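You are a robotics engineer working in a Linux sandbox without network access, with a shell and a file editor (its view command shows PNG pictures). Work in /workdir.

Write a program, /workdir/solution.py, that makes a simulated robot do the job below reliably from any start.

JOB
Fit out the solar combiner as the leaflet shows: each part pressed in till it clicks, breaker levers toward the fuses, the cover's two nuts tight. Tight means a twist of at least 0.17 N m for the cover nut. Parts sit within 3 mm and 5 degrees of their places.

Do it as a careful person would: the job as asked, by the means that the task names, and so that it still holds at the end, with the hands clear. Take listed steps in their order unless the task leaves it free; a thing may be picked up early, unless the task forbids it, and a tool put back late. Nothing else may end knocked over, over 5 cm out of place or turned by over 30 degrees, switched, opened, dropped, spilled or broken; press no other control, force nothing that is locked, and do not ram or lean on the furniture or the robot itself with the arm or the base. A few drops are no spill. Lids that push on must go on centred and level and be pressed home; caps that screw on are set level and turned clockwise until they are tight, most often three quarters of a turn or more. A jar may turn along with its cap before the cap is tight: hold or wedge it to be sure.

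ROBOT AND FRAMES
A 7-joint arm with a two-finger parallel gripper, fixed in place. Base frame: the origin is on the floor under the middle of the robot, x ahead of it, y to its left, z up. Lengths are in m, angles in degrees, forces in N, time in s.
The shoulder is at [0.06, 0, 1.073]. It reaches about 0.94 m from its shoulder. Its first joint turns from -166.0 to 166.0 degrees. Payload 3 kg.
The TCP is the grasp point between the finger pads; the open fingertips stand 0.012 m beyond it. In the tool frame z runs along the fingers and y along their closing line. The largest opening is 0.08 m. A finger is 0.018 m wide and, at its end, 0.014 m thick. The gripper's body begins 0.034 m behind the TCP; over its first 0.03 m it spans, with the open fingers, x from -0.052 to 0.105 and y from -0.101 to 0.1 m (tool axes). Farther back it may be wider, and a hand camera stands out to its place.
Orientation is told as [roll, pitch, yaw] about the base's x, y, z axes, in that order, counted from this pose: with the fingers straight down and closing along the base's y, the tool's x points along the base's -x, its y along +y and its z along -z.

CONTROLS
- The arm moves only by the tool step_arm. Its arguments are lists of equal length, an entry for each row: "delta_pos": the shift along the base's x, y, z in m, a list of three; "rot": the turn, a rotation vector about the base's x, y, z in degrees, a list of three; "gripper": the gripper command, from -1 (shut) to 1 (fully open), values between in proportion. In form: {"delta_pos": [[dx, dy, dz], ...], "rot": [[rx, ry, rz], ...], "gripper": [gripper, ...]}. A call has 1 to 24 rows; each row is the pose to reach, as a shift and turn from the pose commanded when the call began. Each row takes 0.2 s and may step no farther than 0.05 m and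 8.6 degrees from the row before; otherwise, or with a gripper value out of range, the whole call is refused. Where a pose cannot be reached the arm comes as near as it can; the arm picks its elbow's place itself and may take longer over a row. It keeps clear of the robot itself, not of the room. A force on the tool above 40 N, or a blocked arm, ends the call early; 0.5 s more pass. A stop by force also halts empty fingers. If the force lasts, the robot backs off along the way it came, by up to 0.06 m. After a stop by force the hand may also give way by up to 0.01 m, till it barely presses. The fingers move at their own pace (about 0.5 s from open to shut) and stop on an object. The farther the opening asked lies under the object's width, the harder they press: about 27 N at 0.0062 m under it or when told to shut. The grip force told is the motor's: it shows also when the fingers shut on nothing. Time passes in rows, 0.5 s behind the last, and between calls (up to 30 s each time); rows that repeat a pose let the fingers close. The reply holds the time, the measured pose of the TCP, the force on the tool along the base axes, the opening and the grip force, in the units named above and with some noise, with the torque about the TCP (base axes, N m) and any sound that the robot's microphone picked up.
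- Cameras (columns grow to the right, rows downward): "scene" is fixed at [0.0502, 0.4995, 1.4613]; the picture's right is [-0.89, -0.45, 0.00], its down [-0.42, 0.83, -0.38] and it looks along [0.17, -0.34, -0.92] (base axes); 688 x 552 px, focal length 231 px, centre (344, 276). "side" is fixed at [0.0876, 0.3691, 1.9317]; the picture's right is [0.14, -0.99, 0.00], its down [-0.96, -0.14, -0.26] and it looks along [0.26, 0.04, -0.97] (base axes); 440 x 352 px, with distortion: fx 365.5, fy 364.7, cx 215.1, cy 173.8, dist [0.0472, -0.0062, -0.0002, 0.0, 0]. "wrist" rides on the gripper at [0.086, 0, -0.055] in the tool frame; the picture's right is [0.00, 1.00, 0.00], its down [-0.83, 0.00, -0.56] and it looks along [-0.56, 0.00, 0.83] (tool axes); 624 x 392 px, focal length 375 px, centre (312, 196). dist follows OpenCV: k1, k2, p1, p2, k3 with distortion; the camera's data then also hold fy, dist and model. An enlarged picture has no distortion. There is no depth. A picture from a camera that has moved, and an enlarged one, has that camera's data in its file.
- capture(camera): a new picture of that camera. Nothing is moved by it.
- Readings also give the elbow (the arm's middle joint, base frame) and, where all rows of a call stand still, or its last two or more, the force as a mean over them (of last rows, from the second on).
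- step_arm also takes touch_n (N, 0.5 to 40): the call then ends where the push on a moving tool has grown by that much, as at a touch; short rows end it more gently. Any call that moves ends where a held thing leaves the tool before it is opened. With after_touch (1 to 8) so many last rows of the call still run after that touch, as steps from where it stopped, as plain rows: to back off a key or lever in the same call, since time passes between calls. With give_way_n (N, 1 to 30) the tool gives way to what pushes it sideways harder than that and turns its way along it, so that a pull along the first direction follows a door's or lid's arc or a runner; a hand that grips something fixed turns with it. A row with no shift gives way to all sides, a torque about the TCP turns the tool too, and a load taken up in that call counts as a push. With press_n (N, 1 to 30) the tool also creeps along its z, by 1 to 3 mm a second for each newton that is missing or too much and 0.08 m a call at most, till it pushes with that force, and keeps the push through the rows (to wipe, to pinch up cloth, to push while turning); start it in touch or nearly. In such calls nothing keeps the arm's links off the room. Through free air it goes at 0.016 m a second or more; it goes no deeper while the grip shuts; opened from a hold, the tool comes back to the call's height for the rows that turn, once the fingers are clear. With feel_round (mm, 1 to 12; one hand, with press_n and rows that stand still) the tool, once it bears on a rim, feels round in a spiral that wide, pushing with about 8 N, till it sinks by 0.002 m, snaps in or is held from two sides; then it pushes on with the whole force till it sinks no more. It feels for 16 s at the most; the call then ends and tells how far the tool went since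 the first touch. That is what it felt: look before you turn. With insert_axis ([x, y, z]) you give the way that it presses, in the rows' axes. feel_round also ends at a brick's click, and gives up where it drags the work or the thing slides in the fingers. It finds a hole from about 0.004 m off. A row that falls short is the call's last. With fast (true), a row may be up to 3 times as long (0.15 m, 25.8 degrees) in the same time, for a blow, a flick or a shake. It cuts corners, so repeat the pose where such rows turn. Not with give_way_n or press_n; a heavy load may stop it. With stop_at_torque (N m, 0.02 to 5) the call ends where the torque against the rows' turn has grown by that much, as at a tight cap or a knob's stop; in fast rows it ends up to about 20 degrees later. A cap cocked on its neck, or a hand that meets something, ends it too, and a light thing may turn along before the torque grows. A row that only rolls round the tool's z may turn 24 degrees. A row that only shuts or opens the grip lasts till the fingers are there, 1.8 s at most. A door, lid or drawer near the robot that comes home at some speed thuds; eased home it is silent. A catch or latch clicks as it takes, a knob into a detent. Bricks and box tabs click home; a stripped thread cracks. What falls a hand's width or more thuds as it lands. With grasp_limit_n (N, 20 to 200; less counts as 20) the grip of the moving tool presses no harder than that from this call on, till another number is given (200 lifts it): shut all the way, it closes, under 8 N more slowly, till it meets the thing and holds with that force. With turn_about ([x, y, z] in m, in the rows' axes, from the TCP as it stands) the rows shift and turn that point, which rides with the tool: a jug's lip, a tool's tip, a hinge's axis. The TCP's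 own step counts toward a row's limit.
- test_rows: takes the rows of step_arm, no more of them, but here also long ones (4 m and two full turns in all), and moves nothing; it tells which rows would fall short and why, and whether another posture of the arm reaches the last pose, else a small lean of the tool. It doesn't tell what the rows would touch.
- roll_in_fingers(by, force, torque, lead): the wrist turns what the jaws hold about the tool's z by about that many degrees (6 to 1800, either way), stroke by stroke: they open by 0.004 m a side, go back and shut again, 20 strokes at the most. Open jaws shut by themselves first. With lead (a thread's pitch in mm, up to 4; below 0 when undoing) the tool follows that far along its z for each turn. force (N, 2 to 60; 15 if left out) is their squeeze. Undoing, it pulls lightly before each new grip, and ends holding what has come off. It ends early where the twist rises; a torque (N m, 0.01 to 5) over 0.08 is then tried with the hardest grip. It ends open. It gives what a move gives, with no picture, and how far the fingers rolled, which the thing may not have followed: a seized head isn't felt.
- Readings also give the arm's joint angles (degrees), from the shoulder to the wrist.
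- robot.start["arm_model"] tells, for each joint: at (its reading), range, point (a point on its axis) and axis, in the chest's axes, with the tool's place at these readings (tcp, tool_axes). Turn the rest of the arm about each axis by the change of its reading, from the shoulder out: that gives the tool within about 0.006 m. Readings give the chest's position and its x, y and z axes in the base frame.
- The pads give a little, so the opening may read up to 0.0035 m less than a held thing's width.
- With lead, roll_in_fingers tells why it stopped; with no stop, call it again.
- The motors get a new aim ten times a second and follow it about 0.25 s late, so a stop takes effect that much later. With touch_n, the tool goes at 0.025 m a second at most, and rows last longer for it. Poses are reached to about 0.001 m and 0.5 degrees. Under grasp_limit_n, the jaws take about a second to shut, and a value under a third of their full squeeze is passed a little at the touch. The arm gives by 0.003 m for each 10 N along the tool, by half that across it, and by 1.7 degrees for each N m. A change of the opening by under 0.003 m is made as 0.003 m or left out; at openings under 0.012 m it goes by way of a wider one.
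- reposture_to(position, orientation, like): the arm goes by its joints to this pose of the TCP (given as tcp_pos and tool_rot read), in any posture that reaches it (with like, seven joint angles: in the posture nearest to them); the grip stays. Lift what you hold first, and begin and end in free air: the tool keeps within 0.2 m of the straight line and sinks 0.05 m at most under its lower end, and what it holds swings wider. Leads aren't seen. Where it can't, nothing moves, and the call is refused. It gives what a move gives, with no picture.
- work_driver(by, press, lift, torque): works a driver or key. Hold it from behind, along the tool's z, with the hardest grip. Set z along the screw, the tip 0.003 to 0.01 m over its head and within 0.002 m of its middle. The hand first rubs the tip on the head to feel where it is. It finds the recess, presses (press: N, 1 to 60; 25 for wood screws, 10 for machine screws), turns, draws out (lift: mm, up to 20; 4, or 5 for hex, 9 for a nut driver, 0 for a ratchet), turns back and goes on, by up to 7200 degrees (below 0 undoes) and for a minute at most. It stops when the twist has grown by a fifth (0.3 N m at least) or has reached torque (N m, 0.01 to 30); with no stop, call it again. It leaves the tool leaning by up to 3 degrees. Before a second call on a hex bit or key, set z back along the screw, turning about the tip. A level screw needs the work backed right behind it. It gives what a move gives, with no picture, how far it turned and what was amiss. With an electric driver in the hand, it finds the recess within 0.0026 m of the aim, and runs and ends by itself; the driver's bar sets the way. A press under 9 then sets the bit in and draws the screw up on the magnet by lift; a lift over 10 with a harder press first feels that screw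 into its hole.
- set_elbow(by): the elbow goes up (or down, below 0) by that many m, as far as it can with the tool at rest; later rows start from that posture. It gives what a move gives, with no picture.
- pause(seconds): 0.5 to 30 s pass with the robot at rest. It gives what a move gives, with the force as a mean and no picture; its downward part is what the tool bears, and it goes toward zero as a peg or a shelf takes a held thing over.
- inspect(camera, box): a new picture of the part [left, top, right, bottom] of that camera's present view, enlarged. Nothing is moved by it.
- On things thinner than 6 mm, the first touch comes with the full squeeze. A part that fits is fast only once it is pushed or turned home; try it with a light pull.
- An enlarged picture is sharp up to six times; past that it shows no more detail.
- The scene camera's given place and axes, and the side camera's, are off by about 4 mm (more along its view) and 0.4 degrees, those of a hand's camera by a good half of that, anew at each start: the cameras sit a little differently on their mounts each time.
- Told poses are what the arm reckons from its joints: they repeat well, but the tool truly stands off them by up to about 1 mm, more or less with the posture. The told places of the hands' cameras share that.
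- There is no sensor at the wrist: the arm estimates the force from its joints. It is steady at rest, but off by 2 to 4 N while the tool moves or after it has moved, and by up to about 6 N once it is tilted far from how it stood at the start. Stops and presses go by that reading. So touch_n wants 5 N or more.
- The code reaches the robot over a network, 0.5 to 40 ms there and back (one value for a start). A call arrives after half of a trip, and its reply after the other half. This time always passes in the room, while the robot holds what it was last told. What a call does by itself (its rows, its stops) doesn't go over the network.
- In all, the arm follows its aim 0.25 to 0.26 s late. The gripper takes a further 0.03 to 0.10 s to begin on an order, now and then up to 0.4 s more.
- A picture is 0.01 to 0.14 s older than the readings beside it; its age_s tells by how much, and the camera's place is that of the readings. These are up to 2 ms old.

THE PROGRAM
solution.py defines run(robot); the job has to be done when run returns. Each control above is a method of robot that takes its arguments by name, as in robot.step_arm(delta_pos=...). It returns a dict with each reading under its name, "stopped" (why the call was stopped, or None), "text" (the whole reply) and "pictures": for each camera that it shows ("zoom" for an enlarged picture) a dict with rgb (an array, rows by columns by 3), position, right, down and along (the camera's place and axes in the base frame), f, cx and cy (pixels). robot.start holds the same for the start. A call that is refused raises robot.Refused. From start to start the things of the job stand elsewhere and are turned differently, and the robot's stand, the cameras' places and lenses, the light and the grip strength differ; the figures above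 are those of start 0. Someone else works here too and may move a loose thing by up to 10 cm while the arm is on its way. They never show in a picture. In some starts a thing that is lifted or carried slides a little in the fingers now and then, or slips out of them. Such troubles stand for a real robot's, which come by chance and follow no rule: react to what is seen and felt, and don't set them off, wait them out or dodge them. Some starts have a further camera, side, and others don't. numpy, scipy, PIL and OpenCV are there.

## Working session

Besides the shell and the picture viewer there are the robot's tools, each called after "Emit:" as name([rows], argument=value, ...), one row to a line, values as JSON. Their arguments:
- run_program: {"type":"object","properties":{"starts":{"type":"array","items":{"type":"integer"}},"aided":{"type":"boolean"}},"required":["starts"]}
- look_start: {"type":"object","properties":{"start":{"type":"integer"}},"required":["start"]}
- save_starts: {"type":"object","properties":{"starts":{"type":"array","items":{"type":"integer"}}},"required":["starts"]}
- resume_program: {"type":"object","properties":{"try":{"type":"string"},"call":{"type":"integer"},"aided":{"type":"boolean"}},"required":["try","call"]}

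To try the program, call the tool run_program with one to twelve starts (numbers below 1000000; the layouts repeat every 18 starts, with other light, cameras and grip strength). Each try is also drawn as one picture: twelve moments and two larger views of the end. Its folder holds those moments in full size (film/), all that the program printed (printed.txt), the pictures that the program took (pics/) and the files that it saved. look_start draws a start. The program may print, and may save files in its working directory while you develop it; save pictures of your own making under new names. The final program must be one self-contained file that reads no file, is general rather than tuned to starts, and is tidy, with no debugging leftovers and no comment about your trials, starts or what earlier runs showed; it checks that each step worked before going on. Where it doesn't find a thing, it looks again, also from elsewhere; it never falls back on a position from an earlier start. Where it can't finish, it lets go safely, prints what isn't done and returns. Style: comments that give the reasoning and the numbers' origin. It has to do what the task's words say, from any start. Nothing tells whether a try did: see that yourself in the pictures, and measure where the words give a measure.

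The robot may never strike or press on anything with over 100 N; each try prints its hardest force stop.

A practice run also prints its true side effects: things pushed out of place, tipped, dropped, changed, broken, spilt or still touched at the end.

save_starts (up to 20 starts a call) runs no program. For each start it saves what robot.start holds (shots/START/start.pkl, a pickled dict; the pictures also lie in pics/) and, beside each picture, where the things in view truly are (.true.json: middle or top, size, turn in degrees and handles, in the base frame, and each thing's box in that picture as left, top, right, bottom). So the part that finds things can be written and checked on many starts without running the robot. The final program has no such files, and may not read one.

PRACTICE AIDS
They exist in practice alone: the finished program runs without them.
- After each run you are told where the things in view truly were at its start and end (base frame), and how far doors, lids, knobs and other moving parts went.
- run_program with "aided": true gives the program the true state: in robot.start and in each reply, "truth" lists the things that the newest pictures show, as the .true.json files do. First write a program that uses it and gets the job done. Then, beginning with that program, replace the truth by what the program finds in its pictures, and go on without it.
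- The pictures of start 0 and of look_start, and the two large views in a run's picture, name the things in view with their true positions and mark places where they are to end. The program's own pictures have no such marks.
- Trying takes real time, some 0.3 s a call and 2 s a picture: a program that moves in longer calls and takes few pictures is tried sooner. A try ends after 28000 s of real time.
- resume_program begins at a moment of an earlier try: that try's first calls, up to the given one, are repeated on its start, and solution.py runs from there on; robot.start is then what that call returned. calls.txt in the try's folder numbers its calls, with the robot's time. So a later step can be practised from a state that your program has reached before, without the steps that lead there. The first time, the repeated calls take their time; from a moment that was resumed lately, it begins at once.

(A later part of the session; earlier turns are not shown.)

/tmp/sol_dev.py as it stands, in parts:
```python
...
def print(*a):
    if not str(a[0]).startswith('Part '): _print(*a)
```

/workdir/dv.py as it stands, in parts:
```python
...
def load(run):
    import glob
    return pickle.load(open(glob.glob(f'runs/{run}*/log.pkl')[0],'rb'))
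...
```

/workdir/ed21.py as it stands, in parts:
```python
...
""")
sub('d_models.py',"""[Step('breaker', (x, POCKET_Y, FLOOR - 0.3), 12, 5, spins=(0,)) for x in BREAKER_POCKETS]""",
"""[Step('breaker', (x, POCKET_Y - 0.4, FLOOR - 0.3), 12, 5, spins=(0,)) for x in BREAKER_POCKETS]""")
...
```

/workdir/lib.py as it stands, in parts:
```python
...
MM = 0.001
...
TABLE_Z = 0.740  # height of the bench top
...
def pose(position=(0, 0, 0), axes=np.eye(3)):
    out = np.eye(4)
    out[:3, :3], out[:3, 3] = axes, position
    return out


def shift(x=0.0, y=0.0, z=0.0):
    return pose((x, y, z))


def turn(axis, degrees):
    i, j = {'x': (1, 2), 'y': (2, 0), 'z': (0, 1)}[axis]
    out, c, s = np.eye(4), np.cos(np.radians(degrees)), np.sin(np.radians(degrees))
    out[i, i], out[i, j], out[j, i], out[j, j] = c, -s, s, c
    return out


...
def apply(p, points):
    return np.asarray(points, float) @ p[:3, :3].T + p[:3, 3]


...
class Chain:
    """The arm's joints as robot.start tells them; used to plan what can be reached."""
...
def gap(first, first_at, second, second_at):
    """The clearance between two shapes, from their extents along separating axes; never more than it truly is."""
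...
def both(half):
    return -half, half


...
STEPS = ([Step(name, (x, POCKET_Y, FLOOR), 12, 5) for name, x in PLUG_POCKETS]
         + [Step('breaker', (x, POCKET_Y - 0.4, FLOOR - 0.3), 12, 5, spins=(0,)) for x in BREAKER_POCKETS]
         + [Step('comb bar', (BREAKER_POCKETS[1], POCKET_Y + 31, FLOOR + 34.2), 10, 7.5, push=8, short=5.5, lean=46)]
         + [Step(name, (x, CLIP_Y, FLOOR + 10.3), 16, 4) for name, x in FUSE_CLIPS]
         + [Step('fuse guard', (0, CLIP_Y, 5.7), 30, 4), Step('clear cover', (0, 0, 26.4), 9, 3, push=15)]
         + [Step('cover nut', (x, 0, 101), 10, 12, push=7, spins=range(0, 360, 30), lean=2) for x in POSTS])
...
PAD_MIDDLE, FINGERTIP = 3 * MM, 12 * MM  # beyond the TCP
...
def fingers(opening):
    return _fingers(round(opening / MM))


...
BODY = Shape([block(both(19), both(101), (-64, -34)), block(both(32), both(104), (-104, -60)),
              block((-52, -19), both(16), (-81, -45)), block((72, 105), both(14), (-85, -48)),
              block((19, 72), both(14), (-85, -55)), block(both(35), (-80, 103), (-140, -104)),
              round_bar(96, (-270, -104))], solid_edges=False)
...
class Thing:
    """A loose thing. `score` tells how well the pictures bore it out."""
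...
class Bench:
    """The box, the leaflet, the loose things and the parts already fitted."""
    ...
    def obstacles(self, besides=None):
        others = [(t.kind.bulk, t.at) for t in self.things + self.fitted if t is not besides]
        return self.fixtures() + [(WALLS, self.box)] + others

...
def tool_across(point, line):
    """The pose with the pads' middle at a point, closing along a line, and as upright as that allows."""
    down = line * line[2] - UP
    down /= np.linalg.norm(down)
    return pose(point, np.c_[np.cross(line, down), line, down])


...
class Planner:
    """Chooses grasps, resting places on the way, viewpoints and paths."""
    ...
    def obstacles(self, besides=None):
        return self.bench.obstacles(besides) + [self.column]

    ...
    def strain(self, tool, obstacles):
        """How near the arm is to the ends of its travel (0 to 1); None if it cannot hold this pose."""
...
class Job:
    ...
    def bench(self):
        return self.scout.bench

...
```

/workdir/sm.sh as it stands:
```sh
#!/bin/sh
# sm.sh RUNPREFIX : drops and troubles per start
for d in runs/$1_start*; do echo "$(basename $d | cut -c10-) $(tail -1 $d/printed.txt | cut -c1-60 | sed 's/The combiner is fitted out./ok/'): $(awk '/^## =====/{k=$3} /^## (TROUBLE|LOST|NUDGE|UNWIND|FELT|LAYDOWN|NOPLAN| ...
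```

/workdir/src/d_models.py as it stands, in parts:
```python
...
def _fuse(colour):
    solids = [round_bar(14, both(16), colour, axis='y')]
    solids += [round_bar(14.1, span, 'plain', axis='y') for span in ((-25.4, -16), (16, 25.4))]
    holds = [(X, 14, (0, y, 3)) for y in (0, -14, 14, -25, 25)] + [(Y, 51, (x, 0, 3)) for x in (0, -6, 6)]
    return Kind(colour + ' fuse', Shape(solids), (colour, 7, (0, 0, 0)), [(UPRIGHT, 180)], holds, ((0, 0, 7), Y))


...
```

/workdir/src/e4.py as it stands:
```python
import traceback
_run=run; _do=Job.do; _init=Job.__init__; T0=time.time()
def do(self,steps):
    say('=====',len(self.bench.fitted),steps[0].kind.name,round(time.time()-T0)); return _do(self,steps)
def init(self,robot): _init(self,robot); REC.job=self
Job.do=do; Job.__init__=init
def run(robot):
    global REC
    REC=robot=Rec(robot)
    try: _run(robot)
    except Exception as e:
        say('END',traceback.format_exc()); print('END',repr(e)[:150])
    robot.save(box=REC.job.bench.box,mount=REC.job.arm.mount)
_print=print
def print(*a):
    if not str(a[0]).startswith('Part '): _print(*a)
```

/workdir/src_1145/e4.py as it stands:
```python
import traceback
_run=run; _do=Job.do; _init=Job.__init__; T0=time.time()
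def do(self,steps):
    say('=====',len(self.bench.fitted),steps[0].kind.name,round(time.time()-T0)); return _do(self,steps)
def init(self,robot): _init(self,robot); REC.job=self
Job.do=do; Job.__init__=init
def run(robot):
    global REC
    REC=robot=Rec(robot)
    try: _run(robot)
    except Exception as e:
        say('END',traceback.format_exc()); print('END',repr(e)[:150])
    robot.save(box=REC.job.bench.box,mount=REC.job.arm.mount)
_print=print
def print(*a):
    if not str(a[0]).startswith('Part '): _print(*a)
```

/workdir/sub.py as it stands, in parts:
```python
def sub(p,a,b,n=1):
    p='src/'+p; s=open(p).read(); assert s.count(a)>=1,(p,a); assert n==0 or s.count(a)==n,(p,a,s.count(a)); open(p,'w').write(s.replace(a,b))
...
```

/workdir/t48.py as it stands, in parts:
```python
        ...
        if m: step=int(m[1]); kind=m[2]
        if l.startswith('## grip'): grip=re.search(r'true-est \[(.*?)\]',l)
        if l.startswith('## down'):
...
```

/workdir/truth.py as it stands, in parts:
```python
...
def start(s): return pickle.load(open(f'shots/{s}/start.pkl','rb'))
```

```bash
cd /workdir; sh sm.sh 042; grep -h "RESEAT\|PUSHED" runs/042_start101/trace.txt | cut -c4- | tr '\n' ';' | cut -c1-900; echo; grep -B3 -A2 "passed its limit" runs/042_start107/trace.txt | cut -c1-260 | head -12; for f in runs/042_start*/trace.txt; do awk -v f=$f '/^## =====/{k=$3" "$4} /pic [0-9]+$/{p=$NF} /SLID/{print substr(f,6,12),k,"p" p,substr($0,9)}' $f; done | sed 's/, /,/g; s/true-est/te/' | cut -c1-150
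```

```text
101 ok: <9>FELT [0.1,0.2,-0.8][1.4,-0,0.2] True; 
106 ok: <7>FELT [-0.3,-0.2,-1.6][2.2,-0,-0.1] True; 
107 ok: <3>FELT [-1.6,1.2,-0.9][1.3,0.6,0.4] False; <12>ROOM cover nut inf; 
108 ok: <7>FELT [-0.1,-0.5,-1.9][0.1,-0.1,0.1] True; <8>FELT [0.1,1,-2.7][1.3,0.1,0.5] True; 
109 ok: <2>fingers met something on the way to the red plug; <12>L[313,96,25]; 
110 ok: <0>L[-118,150,54]; <4>L[166,5,51]; <7>FELT [-0.2,0.6,-1.6][1.8,-0.2,-0.2] True; 
111 ok: <8>FELT [0.1,0.5,-2][0.8,-0.5,0.1] True; <12>ROOM cover nut inf; 
113 ok: <0>red plug is not where it was; <14>L[162,74,135]; <14>cover nut is not where it was; <14>cover nut does not lie as it seemed to; 
RESEAT breaker;PUSHED -0.5 False;RESEAT red plug;PUSHED 0.0 False;RESEAT breaker;PUSHED -0.2 False;RESEAT green plug;PUSHED 0.1 False;RESEAT breaker;PUSHED -0.3 False;RESEAT red plug;PUSHED -0.1 False;PUSHED 1.2 True;RESEAT breaker;PUSHED -0.3 False;RESEAT red plug;PUSHED -0.1 False;RESEAT breaker;PUSHED -0.5 False;RESEAT green plug;PUSHED -0.1 False;RESEAT breaker;PUSHED -0.2 False;RESEAT red plug;PUSHED 0.0 False;RESEAT comb bar;PUSHED 1.4 False;RESEAT breaker;PUSHED -0.4 False;RESEAT red plug;PUSHED 0.0 False;RESEAT fuse guard;PUSHED 0.7 False;RESEAT breaker;PUSHED -0.2 False;RESEAT green plug;PUSHED 0.3 False;RESEAT breaker;PUSHED -0.4 False;RESEAT red plug;PUSHED -0.1 False;RESEAT comb bar;PUSHED 1.1 False;

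[255] t421.9  (1, [0.1, -0.0, 1.1])  z0.8613 F[-0.4, 0.6, -1.6] M[-0.11, 0.05, -0.06] w0.0 g24.6  || p[0.511, 0.3816, 0.8613] r[0.2, 0.1, 44.6] j[53, 25, -13, 118, 9, 37, -11]
[256] t422.7  (1, [0.1, 0.2, -0.6])  z0.8614 F[-0.2, 0.6, -1.7] M[-0.15, 0.06, -0.1] w0.0 g24.2  || p[0.511, 0.3816, 0.8614] r[-0.2, -0.2, 45.1] j[53, 25, -13, 119, 9, 37, -11]
[257] t423.4  (1, [0.1, 0.2, -0.7])  z0.8604 F[0.0, 0.5, -1.7] M[-0.17, 0.07, -0.13] w0.0 g24.3  || p[0.5108, 0.3816, 0.8604] r[0.2, 0.1, 45.1] j[53, 25, -13, 118, 9, 37, -11]
[258] t426.6  (14, [0.3, 0.2, -26.7]) {'touch_n': 30} z0.8472 F[-2.6, -2.0, 2.3] M[-0.07, -0.05, -0.08] w0.0 g0.2 ['heard: snap', 'stops so far: 1, the hardest at 40 N', 'stopped in row 13: the force on the tool passed its limit at 40 N (the readings are from 
[259] t427.9  (4, [-0.9, -1.0, 48.5])  z0.8953 F[0.1, -0.2, -1.8] M[0.03, 0.04, -0.17] w0.0 g0.0 ['stops so far: 1, the hardest at 40 N'] || p[0.5115, 0.3818, 0.8953] r[-0.2, 0.1, 44.6] j[53, 22, -13, 118, 7, 41, -9]
## PUSHED 1.5 True
042_start106 6 comb p66 0.34 0.9 SLID [-0.1,-2.6,-4.3][-3.8,0.0,0.1] te [0.6,0.1,0.3] z 0.844 tilt 3
042_start106 11 fuse p97 0.42 0.82 SLID [0.0,-0.2,-4.5][0.0,0.1,0.1] te [0.4,0.6,-0.3] z 0.802 tilt 0
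042_start113 2 red p46 0.55 0.73 SLID [7.9,0.0,4.0][0.2,-9.0,0.1] te [3.1,1.1,-2.7] z 0.788 tilt 1
042_start113 6 comb p78 0.5 0.83 SLID [0.0,20.0,7.3][24.0,-0.2,0.3] te [-7.5,-1.7,-5.7] z 0.75 tilt 67
```

```bash
cd /workdir && cat > t52.py <<'EOF'
from lib import *
import pickle
s=pickle.load(open('shots/0/start.pkl','rb')); chain=Chain(s)
box=pose((0.6,0.1,TABLE_Z))@turn('z',-90)
B=Bench(box); P=Planner(chain,B)
for st in STEPS[:11]:
    t=Thing(st.kind,box@st.seats[0],1.0); B.fitted.append(t)
for th in B.fitted[7:]:
    at,(point,line)=th.at,th.kind.top
    for side in both(1):
        tool=tool_across(apply(at,point),side*at[:3,:3]@line)@shift(z=-FINGERTIP)
        print(th.kind.name,side,[(round(gap(fingers(0),tool,*o)/MM,1),round(gap(BODY,tool,*o)/MM,1)) for o in P.obstacles(th) if min(gap(fingers(0),tool,*o),gap(BODY,tool,*o))<5*MM],P.strain(tool,P.obstacles(th)))
EOF
python3 t52.py; grep -n "^class Thing" -A12 src/h_bench.py; for f in runs/0[234]*/trace.txt; do awk '/^## =====/{k=$3} /PUSHED/{if(k>=7&&k<=11)print k,$0}' $f; done | sort | uniq -c | sort -k2n | head -20
```

```text
blue fuse -1 [(0.5, 15.0)] 0.0
blue fuse 1 [(0.5, 15.0)] 0.7158366374670538
yellow fuse -1 [(0.5, 28.0)] 0.0
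yellow fuse 1 [(0.5, 30.0)] 0.5758575195635955
yellow fuse -1 [(0.5, 30.0), (26.6, -10.4), (28.4, 1.5)] 0.0
yellow fuse 1 [(0.5, 28.0), (26.6, -10.4), (28.4, 1.5)] 0.43168739745110374
blue fuse -1 [(0.5, 15.0), (26.9, -3.4), (26.6, -10.4), (26.6, -5.8)] 0.0
blue fuse 1 [(0.5, 15.0), (26.9, -3.4), (26.6, -10.4), (26.6, -5.8)] 0.2843194589014729
24:class Thing:
25-    """A loose thing. `score` tells how well the pictures bore it out."""
26-
27-    def __init__(self, kind, at, score):
28-        self.kind, self.at, self.score = kind, at, score
29-        self.top_known = 'plug' not in kind.name  # a plug's outline is the same either way up
30-        self.placed = False  # whether the robot put it there
31-        self.propped = False  # whether it was found to lie on something other than the bench or the board
32-        self.view = None  # the last close picture of it
33-        self.trusted = False  # whether it has ever shown clearly; deep shade may hide it later
34-
35-    @property
36-    def sure(self):
      1 7 ## PUSHED -0.4 True
      1 10 ## PUSHED 4.0 False
      1 10 ## PUSHED 4.3 False
      1 11 ## PUSHED -0.2 False
      1 11 ## PUSHED -0.3 False
      1 11 ## PUSHED -0.5 False
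      1 11 ## PUSHED 0.0 False
      1 11 ## PUSHED 1.4 False
      2 11 ## PUSHED -0.1 False
```

```bash
cd /workdir && python3 - <<'EOF'
from sub import *
sub('d_models.py',"holds, ((0, 0, 7), Y))","holds, ((0, 0, 7), X))")
EOF
./build.sh src/x_dev.py src/e4.py src/e11.py; python3 t52.py; cat > src/e11.py <<'EOF'
_do2=Job.do
def do2(self,steps):
    if len(self.bench.fitted) in (11,) and FAKE: self.arm.popped=apply(self.bench.box,(0,-0.06,0))
    return _do2(self,steps)
Job.do=do2
_run2=run
def run(robot):
    global FAKE
    FAKE=robot.start['truth'][0]['centre'][1]<0
    _run2(robot)
EOF
./build.sh src/x_dev.py src/e4.py src/e11.py; N=30 W=150 sh tf.sh 042_start113 0 | head -8; N=30 W=150 sh tf.sh 042_start113 14;  N=30 W=150 sh tf.sh 042_start109 2 | head -8
```

```text
blue fuse -1 [] 0.0
blue fuse 1 [] 0.0
yellow fuse -1 [] 0.0
yellow fuse 1 [] 0.0
yellow fuse -1 [] 0.0
yellow fuse 1 [(42.1, 3.6)] 0.0
blue fuse -1 [] 0.0
blue fuse 1 [(42.1, 4.2), (42.1, 3.6), (42.1, 3.6)] 0.0
p ===== 0 red plug 95
p9 examined red plug [((0.79),'te [0.5,-0.2,-0.2] z 0.749 tilt 90')]
p10 move red plug 0 0 45 False from [-165,99,9]
p11 TROUBLE the red plug is not where it was
p13 examined red plug [((0.8),'te [0.8,-0.5,0.3] z 0.749 tilt 90')]
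p14 move red plug 0 0 45 False from [-164,153,9]
p17 move red plug -20 70 45 False from [-310,35,9]
p20 move red plug 0 0 45 True from [-310,35,27]
p ===== 14 cover nut 506
p128 examined cover nut [((0.8),'te [0.2,-0.7,0.2] z 0.752 tilt 0')]
p128 move cover nut -1 0 22 True from [-431,42,12]
p133 HUNT cover nut ((0.49),'[122.6,-74.3,19.3][108.6,71.2,68.3]','te [-1.9,192.8,-3.1] z 0.751 tilt 90')
p134 examined cover nut [((0.49),'te [-1.9,192.8,-3.1] z 0.751 tilt 90')]
p134 move cover nut 176 25 22 False from [133,-74,14]
p135 TROUBLE the cover nut is not where it was
p137 examined cover nut [((0.38),'te [-1.1,0.1,-0.9] z 0.751 tilt 90')]
p138 examined cover nut [((0.35),'te [4.4,9,-0.9] z 0.751 tilt 90')]
p139 examined cover nut [((0.35),'te [4.4,9,-0.9] z 0.751 tilt 90')]
p146 examined cover nut [((0.46),'te [-2.8,-1,0.2] z 0.751 tilt 90')]
p146 move cover nut 45 -30 22 False from [134,120,11]
p150 examined cover nut [((0.79),'te [0.9,1.5,0.2] z 0.752 tilt 180')]
p150 move cover nut 0 0 22 True from [244,63,12]
p151 TROUBLE the cover nut does not lie as it seemed to
p153 examined cover nut [((0.58),'te [0.6,-1,0.6] z 0.752 tilt 180')]
p153 move cover nut -31 45 22 False from [245,66,11]
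p157 examined cover nut [((0.48),'te [0.3,-0.6,0.1] z 0.751 tilt 90')]
p157 move cover nut -20 55 22 False from [245,67,11]
p161 examined cover nut [((0.8),'te [0,-1,0.2] z 0.752 tilt 0')]
p161 move cover nut 0 0 22 True from [251,68,12]
p166 left te [0.3,-0.4,-0.9] z 0.852 tilt 0
p ===== 2 red plug 217
p36 examined red plug [((0.68),'te [0.9,-0.3,-0.1] z 0.749 tilt 90')]
p37 move red plug 0 0 45 False from [-245,25,9]
p38 TROUBLE the fingers met something on the way to the red plug
p40 examined red plug [((0.73),'te [-0.1,-0.3,-0.1] z 0.749 tilt 90')]
p41 move red plug 1 0 45 False from [-182,4,9]
p44 move red plug -20 70 45 False from [-265,80,9]
p47 move red plug 0 0 45 True from [-265,80,27]
```

Emit:
run_program(starts=[114,115,116,117,118,119,120,121,122,123,124,125], aided=true)

```text
start 114: the program ran to its end; ended at 1128 s after 562 calls; force stops 0; side effects: none; picture: runs/043_start114/film.png
truly, at the start (base frame, m): clear cover middle [0.626, -0.377, 0.787], turned -101.0 degrees; blue string fuse middle [0.447, 0.314, 0.755], turned -89.0 degrees; yellow string fuse middle [0.448, 0.274, 0.755], turned -89.0 degrees; yellow string fuse middle [0.45, 0.194, 0.755], turned -89.0 degrees; blue string fuse middle [0.449, 0.234, 0.755], turned -89.0 degrees; fuse guard middle [0.578, 0.235, 0.766], turned 161.0 degrees; red surge plug middle [0.609, 0.485, 0.749], turned -163.0 degrees; circuit breaker middle [0.432, -0.258, 0.777], turned -54.0 degrees; green surge plug middle [0.625, 0.395, 0.749], turned 97.0 degrees; circuit breaker middle [0.436, -0.32, 0.777], turned -101.0 degrees; red surge plug middle [0.718, 0.043, 0.749], turned 168.0 degrees; circuit breaker middle [0.421, -0.406, 0.777], turned -67.0 degrees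; comb bar middle [0.526, 0.119, 0.748], turned -56.0 degrees; cover nut middle [0.391, -0.008, 0.752], turned -142.0 degrees; cover nut middle [0.474, 0.389, 0.752], turned -19.0 degrees; fuse board middle [0.449, 0.228, 0.749], turned -89.0 degrees
truly, at the end (base frame, m): clear cover middle [0.56, -0.045, 0.814], turned -90.0 degrees; blue string fuse middle [0.509, -0.093, 0.767], turned -90.0 degrees; yellow string fuse middle [0.509, -0.061, 0.767], turned -90.0 degrees; yellow string fuse middle [0.509, -0.029, 0.767], turned -90.0 degrees; blue string fuse middle [0.509, 0.003, 0.767], turned -90.0 degrees; fuse guard middle [0.508, -0.045, 0.772], turned 90.0 degrees; red surge plug middle [0.6, -0.021, 0.783], turned 90.0 degrees; circuit breaker middle [0.6, -0.069, 0.793], turned -90.0 degrees; green surge plug middle [0.6, 0.001, 0.783], turned 90.0 degrees; circuit breaker middle [0.6, -0.091, 0.793], turned -90.0 degrees; red surge plug middle [0.6, 0.022, 0.783], turned -90.0 degrees; circuit breaker middle [0.6, -0.112, 0.793], turned -90.0 degrees; comb bar middle [0.631, -0.091, 0.813], turned -90.0 degrees; cover nut middle [0.56, 0.058, 0.852], turned -173.0 degrees; cover nut middle [0.56, -0.148, 0.852], turned -48.0 degrees; leaflet middle [0.907, -0.072, 0.873], turned -94.0 degrees
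The combiner is fitted out.

start 115: the program ran to its end; ended at 1059 s after 518 calls; force stops 1, the hardest at 40 N; side effects: none; picture: runs/043_start115/film.png
truly, at the start (base frame, m): clear cover middle [0.63, 0.235, 0.787], turned -39.0 degrees; blue string fuse middle [0.015, 0.556, 0.755], turned -35.0 degrees; yellow string fuse middle [0.048, 0.533, 0.755], turned -35.0 degrees; yellow string fuse middle [0.114, 0.488, 0.755], turned -35.0 degrees; blue string fuse middle [0.081, 0.51, 0.755], turned -35.0 degrees; fuse guard middle [0.244, 0.718, 0.766], turned -45.0 degrees; red surge plug middle [0.399, 0.775, 0.749], turned 11.0 degrees; circuit breaker middle [0.401, 0.221, 0.777], turned -69.0 degrees; green surge plug middle [0.038, 0.702, 0.749], turned -102.0 degrees; circuit breaker middle [0.483, 0.117, 0.777], turned -44.0 degrees; red surge plug middle [0.436, 0.592, 0.749], turned 72.0 degrees; circuit breaker middle [0.515, 0.061, 0.777], turned -22.0 degrees; comb bar middle [0.138, 0.597, 0.746], turned -148.0 degrees; cover nut middle [0.252, 0.315, 0.752], turned -30.0 degrees; cover nut middle [0.079, 0.638, 0.752], turned -176.0 degrees
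truly, at the end (base frame, m): clear cover middle [0.357, 0.435, 0.814], turned -45.0 degrees; blue string fuse middle [0.355, 0.365, 0.767], turned -45.0 degrees; yellow string fuse middle [0.332, 0.387, 0.767], turned -45.0 degrees; yellow string fuse middle [0.309, 0.41, 0.767], turned -45.0 degrees; blue string fuse middle [0.287, 0.433, 0.767], turned -45.0 degrees; fuse guard middle [0.32, 0.398, 0.772], turned -45.0 degrees; red surge plug middle [0.368, 0.48, 0.783], turned 135.0 degrees; circuit breaker middle [0.418, 0.431, 0.793], turned -45.0 degrees; green surge plug middle [0.354, 0.495, 0.783], turned 135.0 degrees; circuit breaker middle [0.402, 0.446, 0.793], turned -45.0 degrees; red surge plug middle [0.338, 0.51, 0.783], turned 135.0 degrees; circuit breaker middle [0.433, 0.416, 0.793], turned -45.0 degrees; comb bar middle [0.439, 0.453, 0.813], turned -45.0 degrees; cover nut middle [0.284, 0.508, 0.852], turned 16.0 degrees; cover nut middle [0.43, 0.362, 0.852], turned -160.0 degrees; leaflet middle [0.676, 0.592, 0.873], turned -47.0 degrees
The combiner is fitted out.

start 116: the program ran to its end; ended at 1114 s after 532 calls; force stops 1, the hardest at 40 N; side effects: none; picture: runs/043_start116/film.png
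truly, at the start (base frame, m): clear cover middle [0.644, 0.235, 0.787], turned -31.0 degrees; blue string fuse middle [0.008, 0.592, 0.755], turned -44.0 degrees; yellow string fuse middle [0.037, 0.564, 0.755], turned -44.0 degrees; yellow string fuse middle [0.094, 0.508, 0.755], turned -44.0 degrees; blue string fuse middle [0.065, 0.536, 0.755], turned -44.0 degrees; fuse guard middle [0.092, 0.821, 0.766], turned 111.0 degrees; red surge plug middle [0.245, 0.759, 0.749], turned 71.0 degrees; circuit breaker middle [0.402, 0.173, 0.777], turned -57.0 degrees; green surge plug middle [-0.069, 0.709, 0.749], turned -5.0 degrees; circuit breaker middle [0.485, 0.122, 0.777], turned -41.0 degrees; red surge plug middle [0.406, 0.595, 0.749], turned -64.0 degrees; circuit breaker middle [0.524, 0.059, 0.777], turned -49.0 degrees; comb bar middle [0.192, 0.665, 0.746], turned -106.0 degrees; cover nut middle [0.285, 0.639, 0.752], turned -5.0 degrees; cover nut middle [0.076, 0.707, 0.752], turned -36.0 degrees; fuse board middle [0.07, 0.532, 0.749], turned -44.0 degrees
truly, at the end (base frame, m): clear cover middle [0.356, 0.435, 0.814], turned -45.0 degrees; blue string fuse middle [0.355, 0.365, 0.767], turned -45.0 degrees; yellow string fuse middle [0.309, 0.41, 0.767], turned -45.0 degrees; yellow string fuse middle [0.332, 0.387, 0.767], turned -45.0 degrees; blue string fuse middle [0.287, 0.432, 0.767], turned -45.0 degrees; fuse guard middle [0.32, 0.398, 0.772], turned 135.0 degrees; red surge plug middle [0.368, 0.48, 0.783], turned 135.0 degrees; circuit breaker middle [0.433, 0.416, 0.793], turned -45.0 degrees; green surge plug middle [0.354, 0.495, 0.783], turned -45.0 degrees; circuit breaker middle [0.418, 0.431, 0.793], turned -45.0 degrees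; red surge plug middle [0.338, 0.511, 0.783], turned 135.0 degrees; circuit breaker middle [0.402, 0.446, 0.793], turned -45.0 degrees; comb bar middle [0.439, 0.453, 0.813], turned -45.0 degrees; cover nut middle [0.43, 0.362, 0.852], turned 151.0 degrees; cover nut middle [0.284, 0.508, 0.852], turned 42.0 degrees; leaflet middle [0.528, 0.686, 0.873], turned -46.0 degrees
The combiner is fitted out.

start 117: the program ran to its end; ended at 1170 s after 582 calls; force stops 0; side effects: none; picture: runs/043_start117/film.png
truly, at the start (base frame, m): clear cover middle [0.672, -0.192, 0.787], turned -96.0 degrees; blue string fuse middle [0.532, 0.51, 0.755], turned -93.0 degrees; yellow string fuse middle [0.53, 0.47, 0.755], turned -93.0 degrees; yellow string fuse middle [0.526, 0.39, 0.755], turned -93.0 degrees; blue string fuse middle [0.528, 0.43, 0.755], turned -93.0 degrees; fuse guard middle [0.767, 0.315, 0.766], turned 93.0 degrees; red surge plug middle [0.44, 0.515, 0.749], turned 177.0 degrees; circuit breaker middle [0.454, -0.054, 0.777], turned -121.0 degrees; green surge plug middle [0.62, 0.485, 0.749], turned -108.0 degrees; circuit breaker middle [0.458, -0.119, 0.777], turned -98.0 degrees; red surge plug middle [0.618, 0.298, 0.749], turned -8.0 degrees; circuit breaker middle [0.479, -0.166, 0.777], turned -83.0 degrees; comb bar middle [0.468, 0.104, 0.746], turned 60.0 degrees; cover nut middle [0.449, 0.205, 0.752], turned 40.0 degrees; cover nut middle [0.754, 0.46, 0.752], turned 137.0 degrees; fuse board middle [0.528, 0.424, 0.749], turned -93.0 degrees
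truly, at the end (base frame, m): clear cover middle [0.61, 0.105, 0.814], turned -90.0 degrees; blue string fuse middle [0.559, 0.057, 0.767], turned -90.0 degrees; yellow string fuse middle [0.559, 0.089, 0.767], turned -90.0 degrees; yellow string fuse middle [0.559, 0.121, 0.767], turned -90.0 degrees; blue string fuse middle [0.559, 0.153, 0.767], turned -90.0 degrees; fuse guard middle [0.558, 0.105, 0.772], turned 90.0 degrees; red surge plug middle [0.65, 0.129, 0.783], turned 90.0 degrees; circuit breaker middle [0.65, 0.081, 0.793], turned -90.0 degrees; green surge plug middle [0.65, 0.151, 0.783], turned -90.0 degrees; circuit breaker middle [0.65, 0.059, 0.793], turned -90.0 degrees; red surge plug middle [0.65, 0.172, 0.783], turned 90.0 degrees; circuit breaker middle [0.65, 0.038, 0.793], turned -90.0 degrees; comb bar middle [0.681, 0.059, 0.813], turned -90.0 degrees; cover nut middle [0.61, 0.208, 0.852], turned 159.0 degrees; cover nut middle [0.61, 0.002, 0.852], turned 105.0 degrees; leaflet middle [0.932, 0.05, 0.873], turned -91.0 degrees
The combiner is fitted out.

start 118: the program ran to its end; ended at 1014 s after 492 calls; force stops 0; side effects: none; picture: runs/043_start118/film.png
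truly, at the start (base frame, m): clear cover middle [0.799, 0.334, 0.787], turned 46.0 degrees; blue string fuse middle [0.157, 0.66, 0.755], turned -58.0 degrees; yellow string fuse middle [0.178, 0.626, 0.755], turned -58.0 degrees; yellow string fuse middle [0.22, 0.558, 0.755], turned -58.0 degrees; blue string fuse middle [0.199, 0.592, 0.755], turned -58.0 degrees; fuse guard middle [0.361, 0.764, 0.766], turned 148.0 degrees; red surge plug middle [0.339, 0.645, 0.749], turned -91.0 degrees; circuit breaker middle [0.479, 0.243, 0.777], turned -83.0 degrees; green surge plug middle [0.023, 0.716, 0.749], turned -82.0 degrees; circuit breaker middle [0.561, 0.214, 0.777], turned -67.0 degrees; red surge plug middle [0.093, 0.831, 0.749], turned 110.0 degrees; circuit breaker middle [0.647, 0.169, 0.777], turned -57.0 degrees; comb bar middle [0.565, 0.571, 0.746], turned 128.0 degrees; cover nut middle [0.664, 0.496, 0.752], turned -105.0 degrees; cover nut middle [0.307, 0.389, 0.752], turned 119.0 degrees
truly, at the end (base frame, m): clear cover middle [0.463, 0.47, 0.814], turned 135.0 degrees; blue string fuse middle [0.46, 0.399, 0.767], turned -45.0 degrees; yellow string fuse middle [0.438, 0.423, 0.767], turned -45.0 degrees; yellow string fuse middle [0.416, 0.445, 0.767], turned -45.0 degrees; blue string fuse middle [0.393, 0.468, 0.767], turned -45.0 degrees; fuse guard middle [0.426, 0.433, 0.772], turned 135.0 degrees; red surge plug middle [0.444, 0.546, 0.783], turned 135.0 degrees; circuit breaker middle [0.524, 0.466, 0.793], turned -45.0 degrees; green surge plug middle [0.46, 0.53, 0.783], turned -45.0 degrees; circuit breaker middle [0.508, 0.482, 0.793], turned -45.0 degrees; red surge plug middle [0.474, 0.516, 0.783], turned 135.0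 degrees; circuit breaker middle [0.539, 0.451, 0.793], turned -44.0 degrees; comb bar middle [0.546, 0.488, 0.813], turned 136.0 degrees; cover nut middle [0.536, 0.397, 0.852], turned -156.0 degrees; cover nut middle [0.39, 0.543, 0.852], turned -105.0 degrees; leaflet middle [0.65, 0.746, 0.873], turned -45.0 degrees
The combiner is fitted out.

start 119: the program ran to its end; ended at 1214 s after 605 calls; force stops 0; side effects: none; picture: runs/043_start119/film.png
truly, at the start (base frame, m): clear cover middle [0.676, -0.212, 0.787], turned 77.0 degrees; blue string fuse middle [0.549, 0.483, 0.755], turned -87.0 degrees; yellow string fuse middle [0.551, 0.443, 0.755], turned -87.0 degrees; yellow string fuse middle [0.556, 0.363, 0.755], turned -87.0 degrees; blue string fuse middle [0.553, 0.403, 0.755], turned -87.0 degrees; fuse guard middle [0.799, 0.414, 0.766], turned -133.0 degrees; red surge plug middle [0.458, 0.531, 0.749], turned 139.0 degrees; circuit breaker middle [0.451, -0.072, 0.777], turned -90.0 degrees; green surge plug middle [0.644, 0.584, 0.749], turned -102.0 degrees; circuit breaker middle [0.472, -0.189, 0.777], turned -89.0 degrees; red surge plug middle [0.665, 0.329, 0.749], turned -179.0 degrees; circuit breaker middle [0.479, -0.234, 0.777], turned -83.0 degrees; comb bar middle [0.749, 0.278, 0.746], turned 11.0 degrees; cover nut middle [0.451, 0.459, 0.752], turned 170.0 degrees; cover nut middle [0.481, 0.402, 0.752], turned -77.0 degrees
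truly, at the end (base frame, m): clear cover middle [0.61, 0.105, 0.814], turned 90.0 degrees; blue string fuse middle [0.559, 0.057, 0.767], turned -90.0 degrees; yellow string fuse middle [0.558, 0.121, 0.767], turned -90.0 degrees; yellow string fuse middle [0.559, 0.089, 0.767], turned -90.0 degrees; blue string fuse middle [0.559, 0.153, 0.767], turned -90.0 degrees; fuse guard middle [0.558, 0.105, 0.772], turned -90.0 degrees; red surge plug middle [0.65, 0.129, 0.783], turned -90.0 degrees; circuit breaker middle [0.65, 0.059, 0.793], turned -90.0 degrees; green surge plug middle [0.65, 0.15, 0.783], turned -90.0 degrees; circuit breaker middle [0.65, 0.038, 0.793], turned -90.0 degrees; red surge plug middle [0.65, 0.172, 0.783], turned 90.0 degrees; circuit breaker middle [0.65, 0.081, 0.793], turned -90.0 degrees; comb bar middle [0.681, 0.06, 0.813], turned -90.0 degrees; cover nut middle [0.61, 0.002, 0.852], turned 177.0 degrees; cover nut middle [0.61, 0.208, 0.852], turned -104.0 degrees; leaflet middle [0.919, 0.101, 0.873], turned -91.0 degrees
The combiner is fitted out.

start 120: the program ran to its end; ended at 1070 s after 522 calls; force stops 0; side effects: none; picture: runs/043_start120/film.png
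truly, at the start (base frame, m): clear cover middle [0.593, 0.437, 0.787], turned 49.0 degrees; blue string fuse middle [0.02, 0.772, 0.755], turned -45.0 degrees; yellow string fuse middle [0.049, 0.743, 0.755], turned -45.0 degrees; yellow string fuse middle [0.105, 0.687, 0.755], turned -45.0 degrees; blue string fuse middle [0.077, 0.715, 0.755], turned -45.0 degrees; fuse guard middle [0.198, 0.852, 0.766], turned 141.0 degrees; red surge plug middle [0.259, 0.752, 0.749], turned -136.0 degrees; circuit breaker middle [0.355, 0.371, 0.777], turned -57.0 degrees; green surge plug middle [-0.007, 0.681, 0.749], turned -135.0 degrees; circuit breaker middle [0.398, 0.338, 0.777], turned -27.0 degrees; red surge plug middle [-0.081, 0.731, 0.749], turned -135.0 degrees; circuit breaker middle [0.519, 0.249, 0.777], turned -46.0 degrees; comb bar middle [0.193, 0.448, 0.746], turned -87.0 degrees; cover nut middle [0.098, 0.806, 0.752], turned 141.0 degrees; cover nut middle [0.405, 0.749, 0.752], turned 131.0 degrees; fuse board middle [0.081, 0.711, 0.749], turned -45.0 degrees
truly, at the end (base frame, m): clear cover middle [0.357, 0.576, 0.814], turned 135.0 degrees; blue string fuse middle [0.355, 0.506, 0.767], turned -45.0 degrees; yellow string fuse middle [0.332, 0.528, 0.767], turned -45.0 degrees; yellow string fuse middle [0.309, 0.551, 0.767], turned -45.0 degrees; blue string fuse middle [0.286, 0.573, 0.767], turned -45.0 degrees; fuse guard middle [0.32, 0.54, 0.772], turned 135.0 degrees; red surge plug middle [0.338, 0.652, 0.783], turned -45.0 degrees; circuit breaker middle [0.402, 0.588, 0.793], turned -45.0 degrees; green surge plug middle [0.354, 0.636, 0.783], turned 135.0 degrees; circuit breaker middle [0.418, 0.572, 0.793], turned -45.0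 degrees; red surge plug middle [0.368, 0.622, 0.783], turned -45.0 degrees; circuit breaker middle [0.433, 0.557, 0.793], turned -45.0 degrees; comb bar middle [0.439, 0.594, 0.813], turned 134.0 degrees; cover nut middle [0.284, 0.649, 0.852], turned -146.0 degrees; cover nut middle [0.43, 0.503, 0.852], turned 147.0 degrees; leaflet middle [0.622, 0.8, 0.873], turned -45.0 degrees
The combiner is fitted out.

start 121: the program ran to its end; ended at 1250 s after 600 calls; force stops 0; side effects: none; picture: runs/043_start121/film.png
truly, at the start (base frame, m): clear cover middle [0.739, 0.308, 0.787], turned -138.0 degrees; blue string fuse middle [0.141, 0.649, 0.755], turned -33.0 degrees; yellow string fuse middle [0.175, 0.627, 0.755], turned -33.0 degrees; yellow string fuse middle [0.242, 0.584, 0.755], turned -33.0 degrees; blue string fuse middle [0.208, 0.606, 0.755], turned -33.0 degrees; fuse guard middle [0.469, 0.674, 0.766], turned -136.0 degrees; red surge plug middle [0.374, 0.707, 0.749], turned 117.0 degrees; circuit breaker middle [0.526, 0.22, 0.777], turned -26.0 degrees; green surge plug middle [0.296, 0.664, 0.749], turned 131.0 degrees; circuit breaker middle [0.571, 0.193, 0.777], turned -41.0 degrees; red surge plug middle [0.293, 0.443, 0.749], turned 143.0 degrees; circuit breaker middle [0.759, 0.112, 0.777], turned -40.0 degrees; comb bar middle [0.216, 0.76, 0.746], turned 87.0 degrees; cover nut middle [0.582, 0.622, 0.752], turned -173.0 degrees; cover nut middle [0.432, 0.292, 0.752], turned 82.0 degrees; fuse board middle [0.213, 0.602, 0.749], turned -33.0 degrees
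truly, at the end (base frame, m): clear cover middle [0.498, 0.435, 0.814], turned -45.0 degrees; blue string fuse middle [0.495, 0.364, 0.767], turned -45.0 degrees; yellow string fuse middle [0.473, 0.387, 0.767], turned -45.0 degrees; yellow string fuse middle [0.451, 0.41, 0.767], turned -45.0 degrees; blue string fuse middle [0.428, 0.432, 0.767], turned -45.0 degrees; fuse guard middle [0.462, 0.398, 0.772], turned 135.0 degrees; red surge plug middle [0.48, 0.51, 0.783], turned -45.0 degrees; circuit breaker middle [0.544, 0.446, 0.793], turned -46.0 degrees; green surge plug middle [0.495, 0.495, 0.783], turned 135.0 degrees; circuit breaker middle [0.559, 0.431, 0.793], turned -45.0 degrees; red surge plug middle [0.51, 0.48, 0.783], turned 135.0 degrees; circuit breaker middle [0.574, 0.416, 0.793], turned -45.0 degrees; comb bar middle [0.581, 0.453, 0.813], turned 135.0 degrees; cover nut middle [0.643, 0.501, 0.752], turned -175.0 degrees; cover nut middle [0.426, 0.508, 0.852], turned 57.0 degrees; leaflet middle [0.819, 0.608, 0.873], turned -50.0 degrees
Stopped, as the cover nut cannot be reached. Not done: cover nut.

start 122: the program ran to its end; ended at 1020 s after 495 calls; force stops 0; side effects: none; picture: runs/043_start122/film.png
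truly, at the start (base frame, m): clear cover middle [0.758, 0.295, 0.787], turned -113.0 degrees; blue string fuse middle [0.013, 0.624, 0.755], turned -43.0 degrees; yellow string fuse middle [0.042, 0.597, 0.755], turned -43.0 degrees; yellow string fuse middle [0.101, 0.542, 0.755], turned -43.0 degrees; blue string fuse middle [0.071, 0.569, 0.755], turned -43.0 degrees; fuse guard middle [0.194, 0.646, 0.766], turned -66.0 degrees; red surge plug middle [0.372, 0.633, 0.749], turned 29.0 degrees; circuit breaker middle [0.439, 0.212, 0.777], turned -63.0 degrees; green surge plug middle [0.224, 0.825, 0.749], turned 80.0 degrees; circuit breaker middle [0.523, 0.184, 0.777], turned -19.0 degrees; red surge plug middle [0.025, 0.528, 0.749], turned 83.0 degrees; circuit breaker middle [0.527, 0.093, 0.777], turned -36.0 degrees; comb bar middle [0.056, 0.724, 0.746], turned 148.0 degrees; cover nut middle [0.533, 0.319, 0.752], turned -80.0 degrees; cover nut middle [-0.05, 0.78, 0.752], turned -131.0 degrees
truly, at the end (base frame, m): clear cover middle [0.357, 0.436, 0.814], turned -45.0 degrees; blue string fuse middle [0.287, 0.432, 0.767], turned -45.0 degrees; yellow string fuse middle [0.332, 0.387, 0.767], turned -45.0 degrees; yellow string fuse middle [0.309, 0.41, 0.767], turned -45.0 degrees; blue string fuse middle [0.355, 0.365, 0.767], turned -45.0 degrees; fuse guard middle [0.32, 0.398, 0.772], turned -45.0 degrees; red surge plug middle [0.339, 0.51, 0.783], turned 135.0 degrees; circuit breaker middle [0.402, 0.446, 0.793], turned -45.0 degrees; green surge plug middle [0.354, 0.495, 0.783], turned 135.0 degrees; circuit breaker middle [0.418, 0.431, 0.793], turned -45.0 degrees; red surge plug middle [0.369, 0.479, 0.783], turned 135.0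 degrees; circuit breaker middle [0.433, 0.416, 0.793], turned -45.0 degrees; comb bar middle [0.439, 0.453, 0.813], turned -45.0 degrees; cover nut middle [0.43, 0.362, 0.852], turned -100.0 degrees; cover nut middle [0.284, 0.508, 0.852], turned -117.0 degrees; leaflet middle [0.562, 0.676, 0.873], turned -44.0 degrees
The combiner is fitted out.

start 123: the program ran to its end; ended at 1090 s after 528 calls; force stops 0; side effects: none; picture: runs/043_start123/film.png
truly, at the start (base frame, m): clear cover middle [0.696, 0.301, 0.787], turned 145.0 degrees; blue string fuse middle [0.033, 0.782, 0.755], turned -59.0 degrees; yellow string fuse middle [0.054, 0.748, 0.755], turned -59.0 degrees; yellow string fuse middle [0.096, 0.68, 0.755], turned -59.0 degrees; blue string fuse middle [0.075, 0.714, 0.755], turned -59.0 degrees; fuse guard middle [0.265, 0.85, 0.766], turned -151.0 degrees; red surge plug middle [0.105, 0.511, 0.749], turned 108.0 degrees; circuit breaker middle [0.373, 0.287, 0.777], turned -44.0 degrees; green surge plug middle [0.293, 0.701, 0.749], turned -117.0 degrees; circuit breaker middle [0.415, 0.243, 0.777], turned -11.0 degrees; red surge plug middle [0.206, 0.735, 0.749], turned -143.0 degrees; circuit breaker middle [0.491, 0.157, 0.777], turned -75.0 degrees; comb bar middle [0.271, 0.363, 0.746], turned 153.0 degrees; cover nut middle [0.446, 0.625, 0.752], turned -46.0 degrees; cover nut middle [0.225, 0.425, 0.752], turned -139.0 degrees; fuse board middle [0.078, 0.709, 0.749], turned -59.0 degrees
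truly, at the end (base frame, m): clear cover middle [0.357, 0.506, 0.814], turned 135.0 degrees; blue string fuse middle [0.287, 0.503, 0.767], turned -45.0 degrees; yellow string fuse middle [0.309, 0.481, 0.767], turned -45.0 degrees; yellow string fuse middle [0.332, 0.458, 0.767], turned -45.0 degrees; blue string fuse middle [0.354, 0.435, 0.767], turned -45.0 degrees; fuse guard middle [0.32, 0.469, 0.772], turned 135.0 degrees; red surge plug middle [0.369, 0.551, 0.783], turned 135.0 degrees; circuit breaker middle [0.402, 0.517, 0.793], turned -45.0 degrees; green surge plug middle [0.353, 0.566, 0.783], turned 135.0 degrees; circuit breaker middle [0.418, 0.502, 0.793], turned -45.0 degrees; red surge plug middle [0.338, 0.581, 0.783], turned -45.0 degrees; circuit breaker middle [0.433, 0.486, 0.793], turned -45.0 degrees; comb bar middle [0.439, 0.524, 0.813], turned 136.0 degrees; cover nut middle [0.43, 0.433, 0.852], turned -68.0 degrees; cover nut middle [0.284, 0.578, 0.852], turned -70.0 degrees; leaflet middle [0.572, 0.745, 0.873], turned -40.0 degrees
The combiner is fitted out.

start 124: the program ran to its end; ended at 1284 s after 654 calls; force stops 1, the hardest at 40 N; side effects: none; picture: runs/043_start124/film.png
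truly, at the start (base frame, m): clear cover middle [0.244, -0.649, 0.787], turned -127.0 degrees; blue string fuse middle [0.655, -0.011, 0.755], turned -137.0 degrees; yellow string fuse middle [0.626, -0.038, 0.755], turned -137.0 degrees; yellow string fuse middle [0.567, -0.092, 0.755], turned -137.0 degrees; blue string fuse middle [0.596, -0.065, 0.755], turned -137.0 degrees; fuse guard middle [0.741, -0.281, 0.766], turned 148.0 degrees; red surge plug middle [0.371, -0.2, 0.749], turned 160.0 degrees; circuit breaker middle [0.193, -0.409, 0.777], turned -153.0 degrees; green surge plug middle [0.804, -0.163, 0.749], turned -113.0 degrees; circuit breaker middle [0.157, -0.466, 0.777], turned -117.0 degrees; red surge plug middle [0.536, -0.009, 0.749], turned -52.0 degrees; circuit breaker middle [0.094, -0.534, 0.777], turned -143.0 degrees; comb bar middle [0.47, -0.082, 0.746], turned 153.0 degrees; cover nut middle [0.457, -0.161, 0.752], turned 116.0 degrees; cover nut middle [0.666, -0.399, 0.752], turned -177.0 degrees; fuse board middle [0.592, -0.069, 0.749], turned -137.0 degrees
truly, at the end (base frame, m): clear cover middle [0.435, -0.357, 0.814], turned -135.0 degrees; blue string fuse middle [0.364, -0.355, 0.767], turned -135.0 degrees; yellow string fuse middle [0.387, -0.332, 0.767], turned -135.0 degrees; yellow string fuse middle [0.41, -0.31, 0.767], turned -135.0 degrees; blue string fuse middle [0.432, -0.287, 0.767], turned -135.0 degrees; fuse guard middle [0.398, -0.32, 0.772], turned -135.0 degrees; red surge plug middle [0.511, -0.338, 0.783], turned 45.0 degrees; circuit breaker middle [0.446, -0.402, 0.793], turned -135.0 degrees; green surge plug middle [0.495, -0.353, 0.783], turned -135.0 degrees; circuit breaker middle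 [0.431, -0.418, 0.793], turned -135.0 degrees; red surge plug middle [0.48, -0.369, 0.783], turned -135.0 degrees; circuit breaker middle [0.416, -0.433, 0.793], turned -135.0 degrees; comb bar middle [0.453, -0.44, 0.813], turned -135.0 degrees; cover nut middle [0.508, -0.284, 0.852], turned 162.0 degrees; cover nut middle [0.362, -0.43, 0.852], turned -77.0 degrees; leaflet middle [0.61, -0.673, 0.873], turned -134.0 degrees
The combiner is fitted out.

start 125: the program ran to its end; ended at 1054 s after 497 calls; force stops 1, the hardest at 40 N; side effects: none; picture: runs/043_start125/film.png
truly, at the start (base frame, m): clear cover middle [0.73, 0.143, 0.787], turned 133.0 degrees; blue string fuse middle [0.189, 0.642, 0.755], turned -73.0 degrees; yellow string fuse middle [0.201, 0.604, 0.755], turned -73.0 degrees; yellow string fuse middle [0.224, 0.527, 0.755], turned -73.0 degrees; blue string fuse middle [0.212, 0.566, 0.755], turned -73.0 degrees; fuse guard middle [0.353, 0.7, 0.766], turned 156.0 degrees; red surge plug middle [0.094, 0.765, 0.749], turned 58.0 degrees; circuit breaker middle [0.495, 0.103, 0.777], turned -42.0 degrees; green surge plug middle [0.068, 0.719, 0.749], turned 139.0 degrees; circuit breaker middle [0.499, 0.193, 0.777], turned -51.0 degrees; red surge plug middle [0.103, 0.463, 0.749], turned 63.0 degrees; circuit breaker middle [0.59, 0.03, 0.777], turned -79.0 degrees; comb bar middle [0.423, 0.556, 0.746], turned -72.0 degrees; cover nut middle [0.263, 0.291, 0.752], turned -84.0 degrees; cover nut middle [0.278, 0.405, 0.752], turned 124.0 degrees; fuse board middle [0.214, 0.56, 0.749], turned -73.0 degrees
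truly, at the end (base frame, m): clear cover middle [0.428, 0.365, 0.814], turned 135.0 degrees; blue string fuse middle [0.425, 0.293, 0.767], turned -45.0 degrees; yellow string fuse middle [0.403, 0.316, 0.767], turned -45.0 degrees; yellow string fuse middle [0.38, 0.339, 0.767], turned -45.0 degrees; blue string fuse middle [0.358, 0.362, 0.767], turned -45.0 degrees; fuse guard middle [0.391, 0.327, 0.772], turned 135.0 degrees; red surge plug middle [0.439, 0.409, 0.783], turned 135.0 degrees; circuit breaker middle [0.488, 0.36, 0.793], turned -45.0 degrees; green surge plug middle [0.425, 0.424, 0.783], turned 135.0 degrees; circuit breaker middle [0.473, 0.375, 0.793], turned -45.0 degrees; red surge plug middle [0.409, 0.44, 0.783], turned -45.0 degrees; circuit breaker middle [0.503, 0.345, 0.793], turned -45.0 degrees; comb bar middle [0.51, 0.382, 0.813], turned -45.0 degrees; cover nut middle [0.355, 0.437, 0.852], turned 26.0 degrees; cover nut middle [0.501, 0.291, 0.852], turned 118.0 degrees; leaflet middle [0.673, 0.57, 0.873], turned -57.0 degrees
The combiner is fitted out.
```

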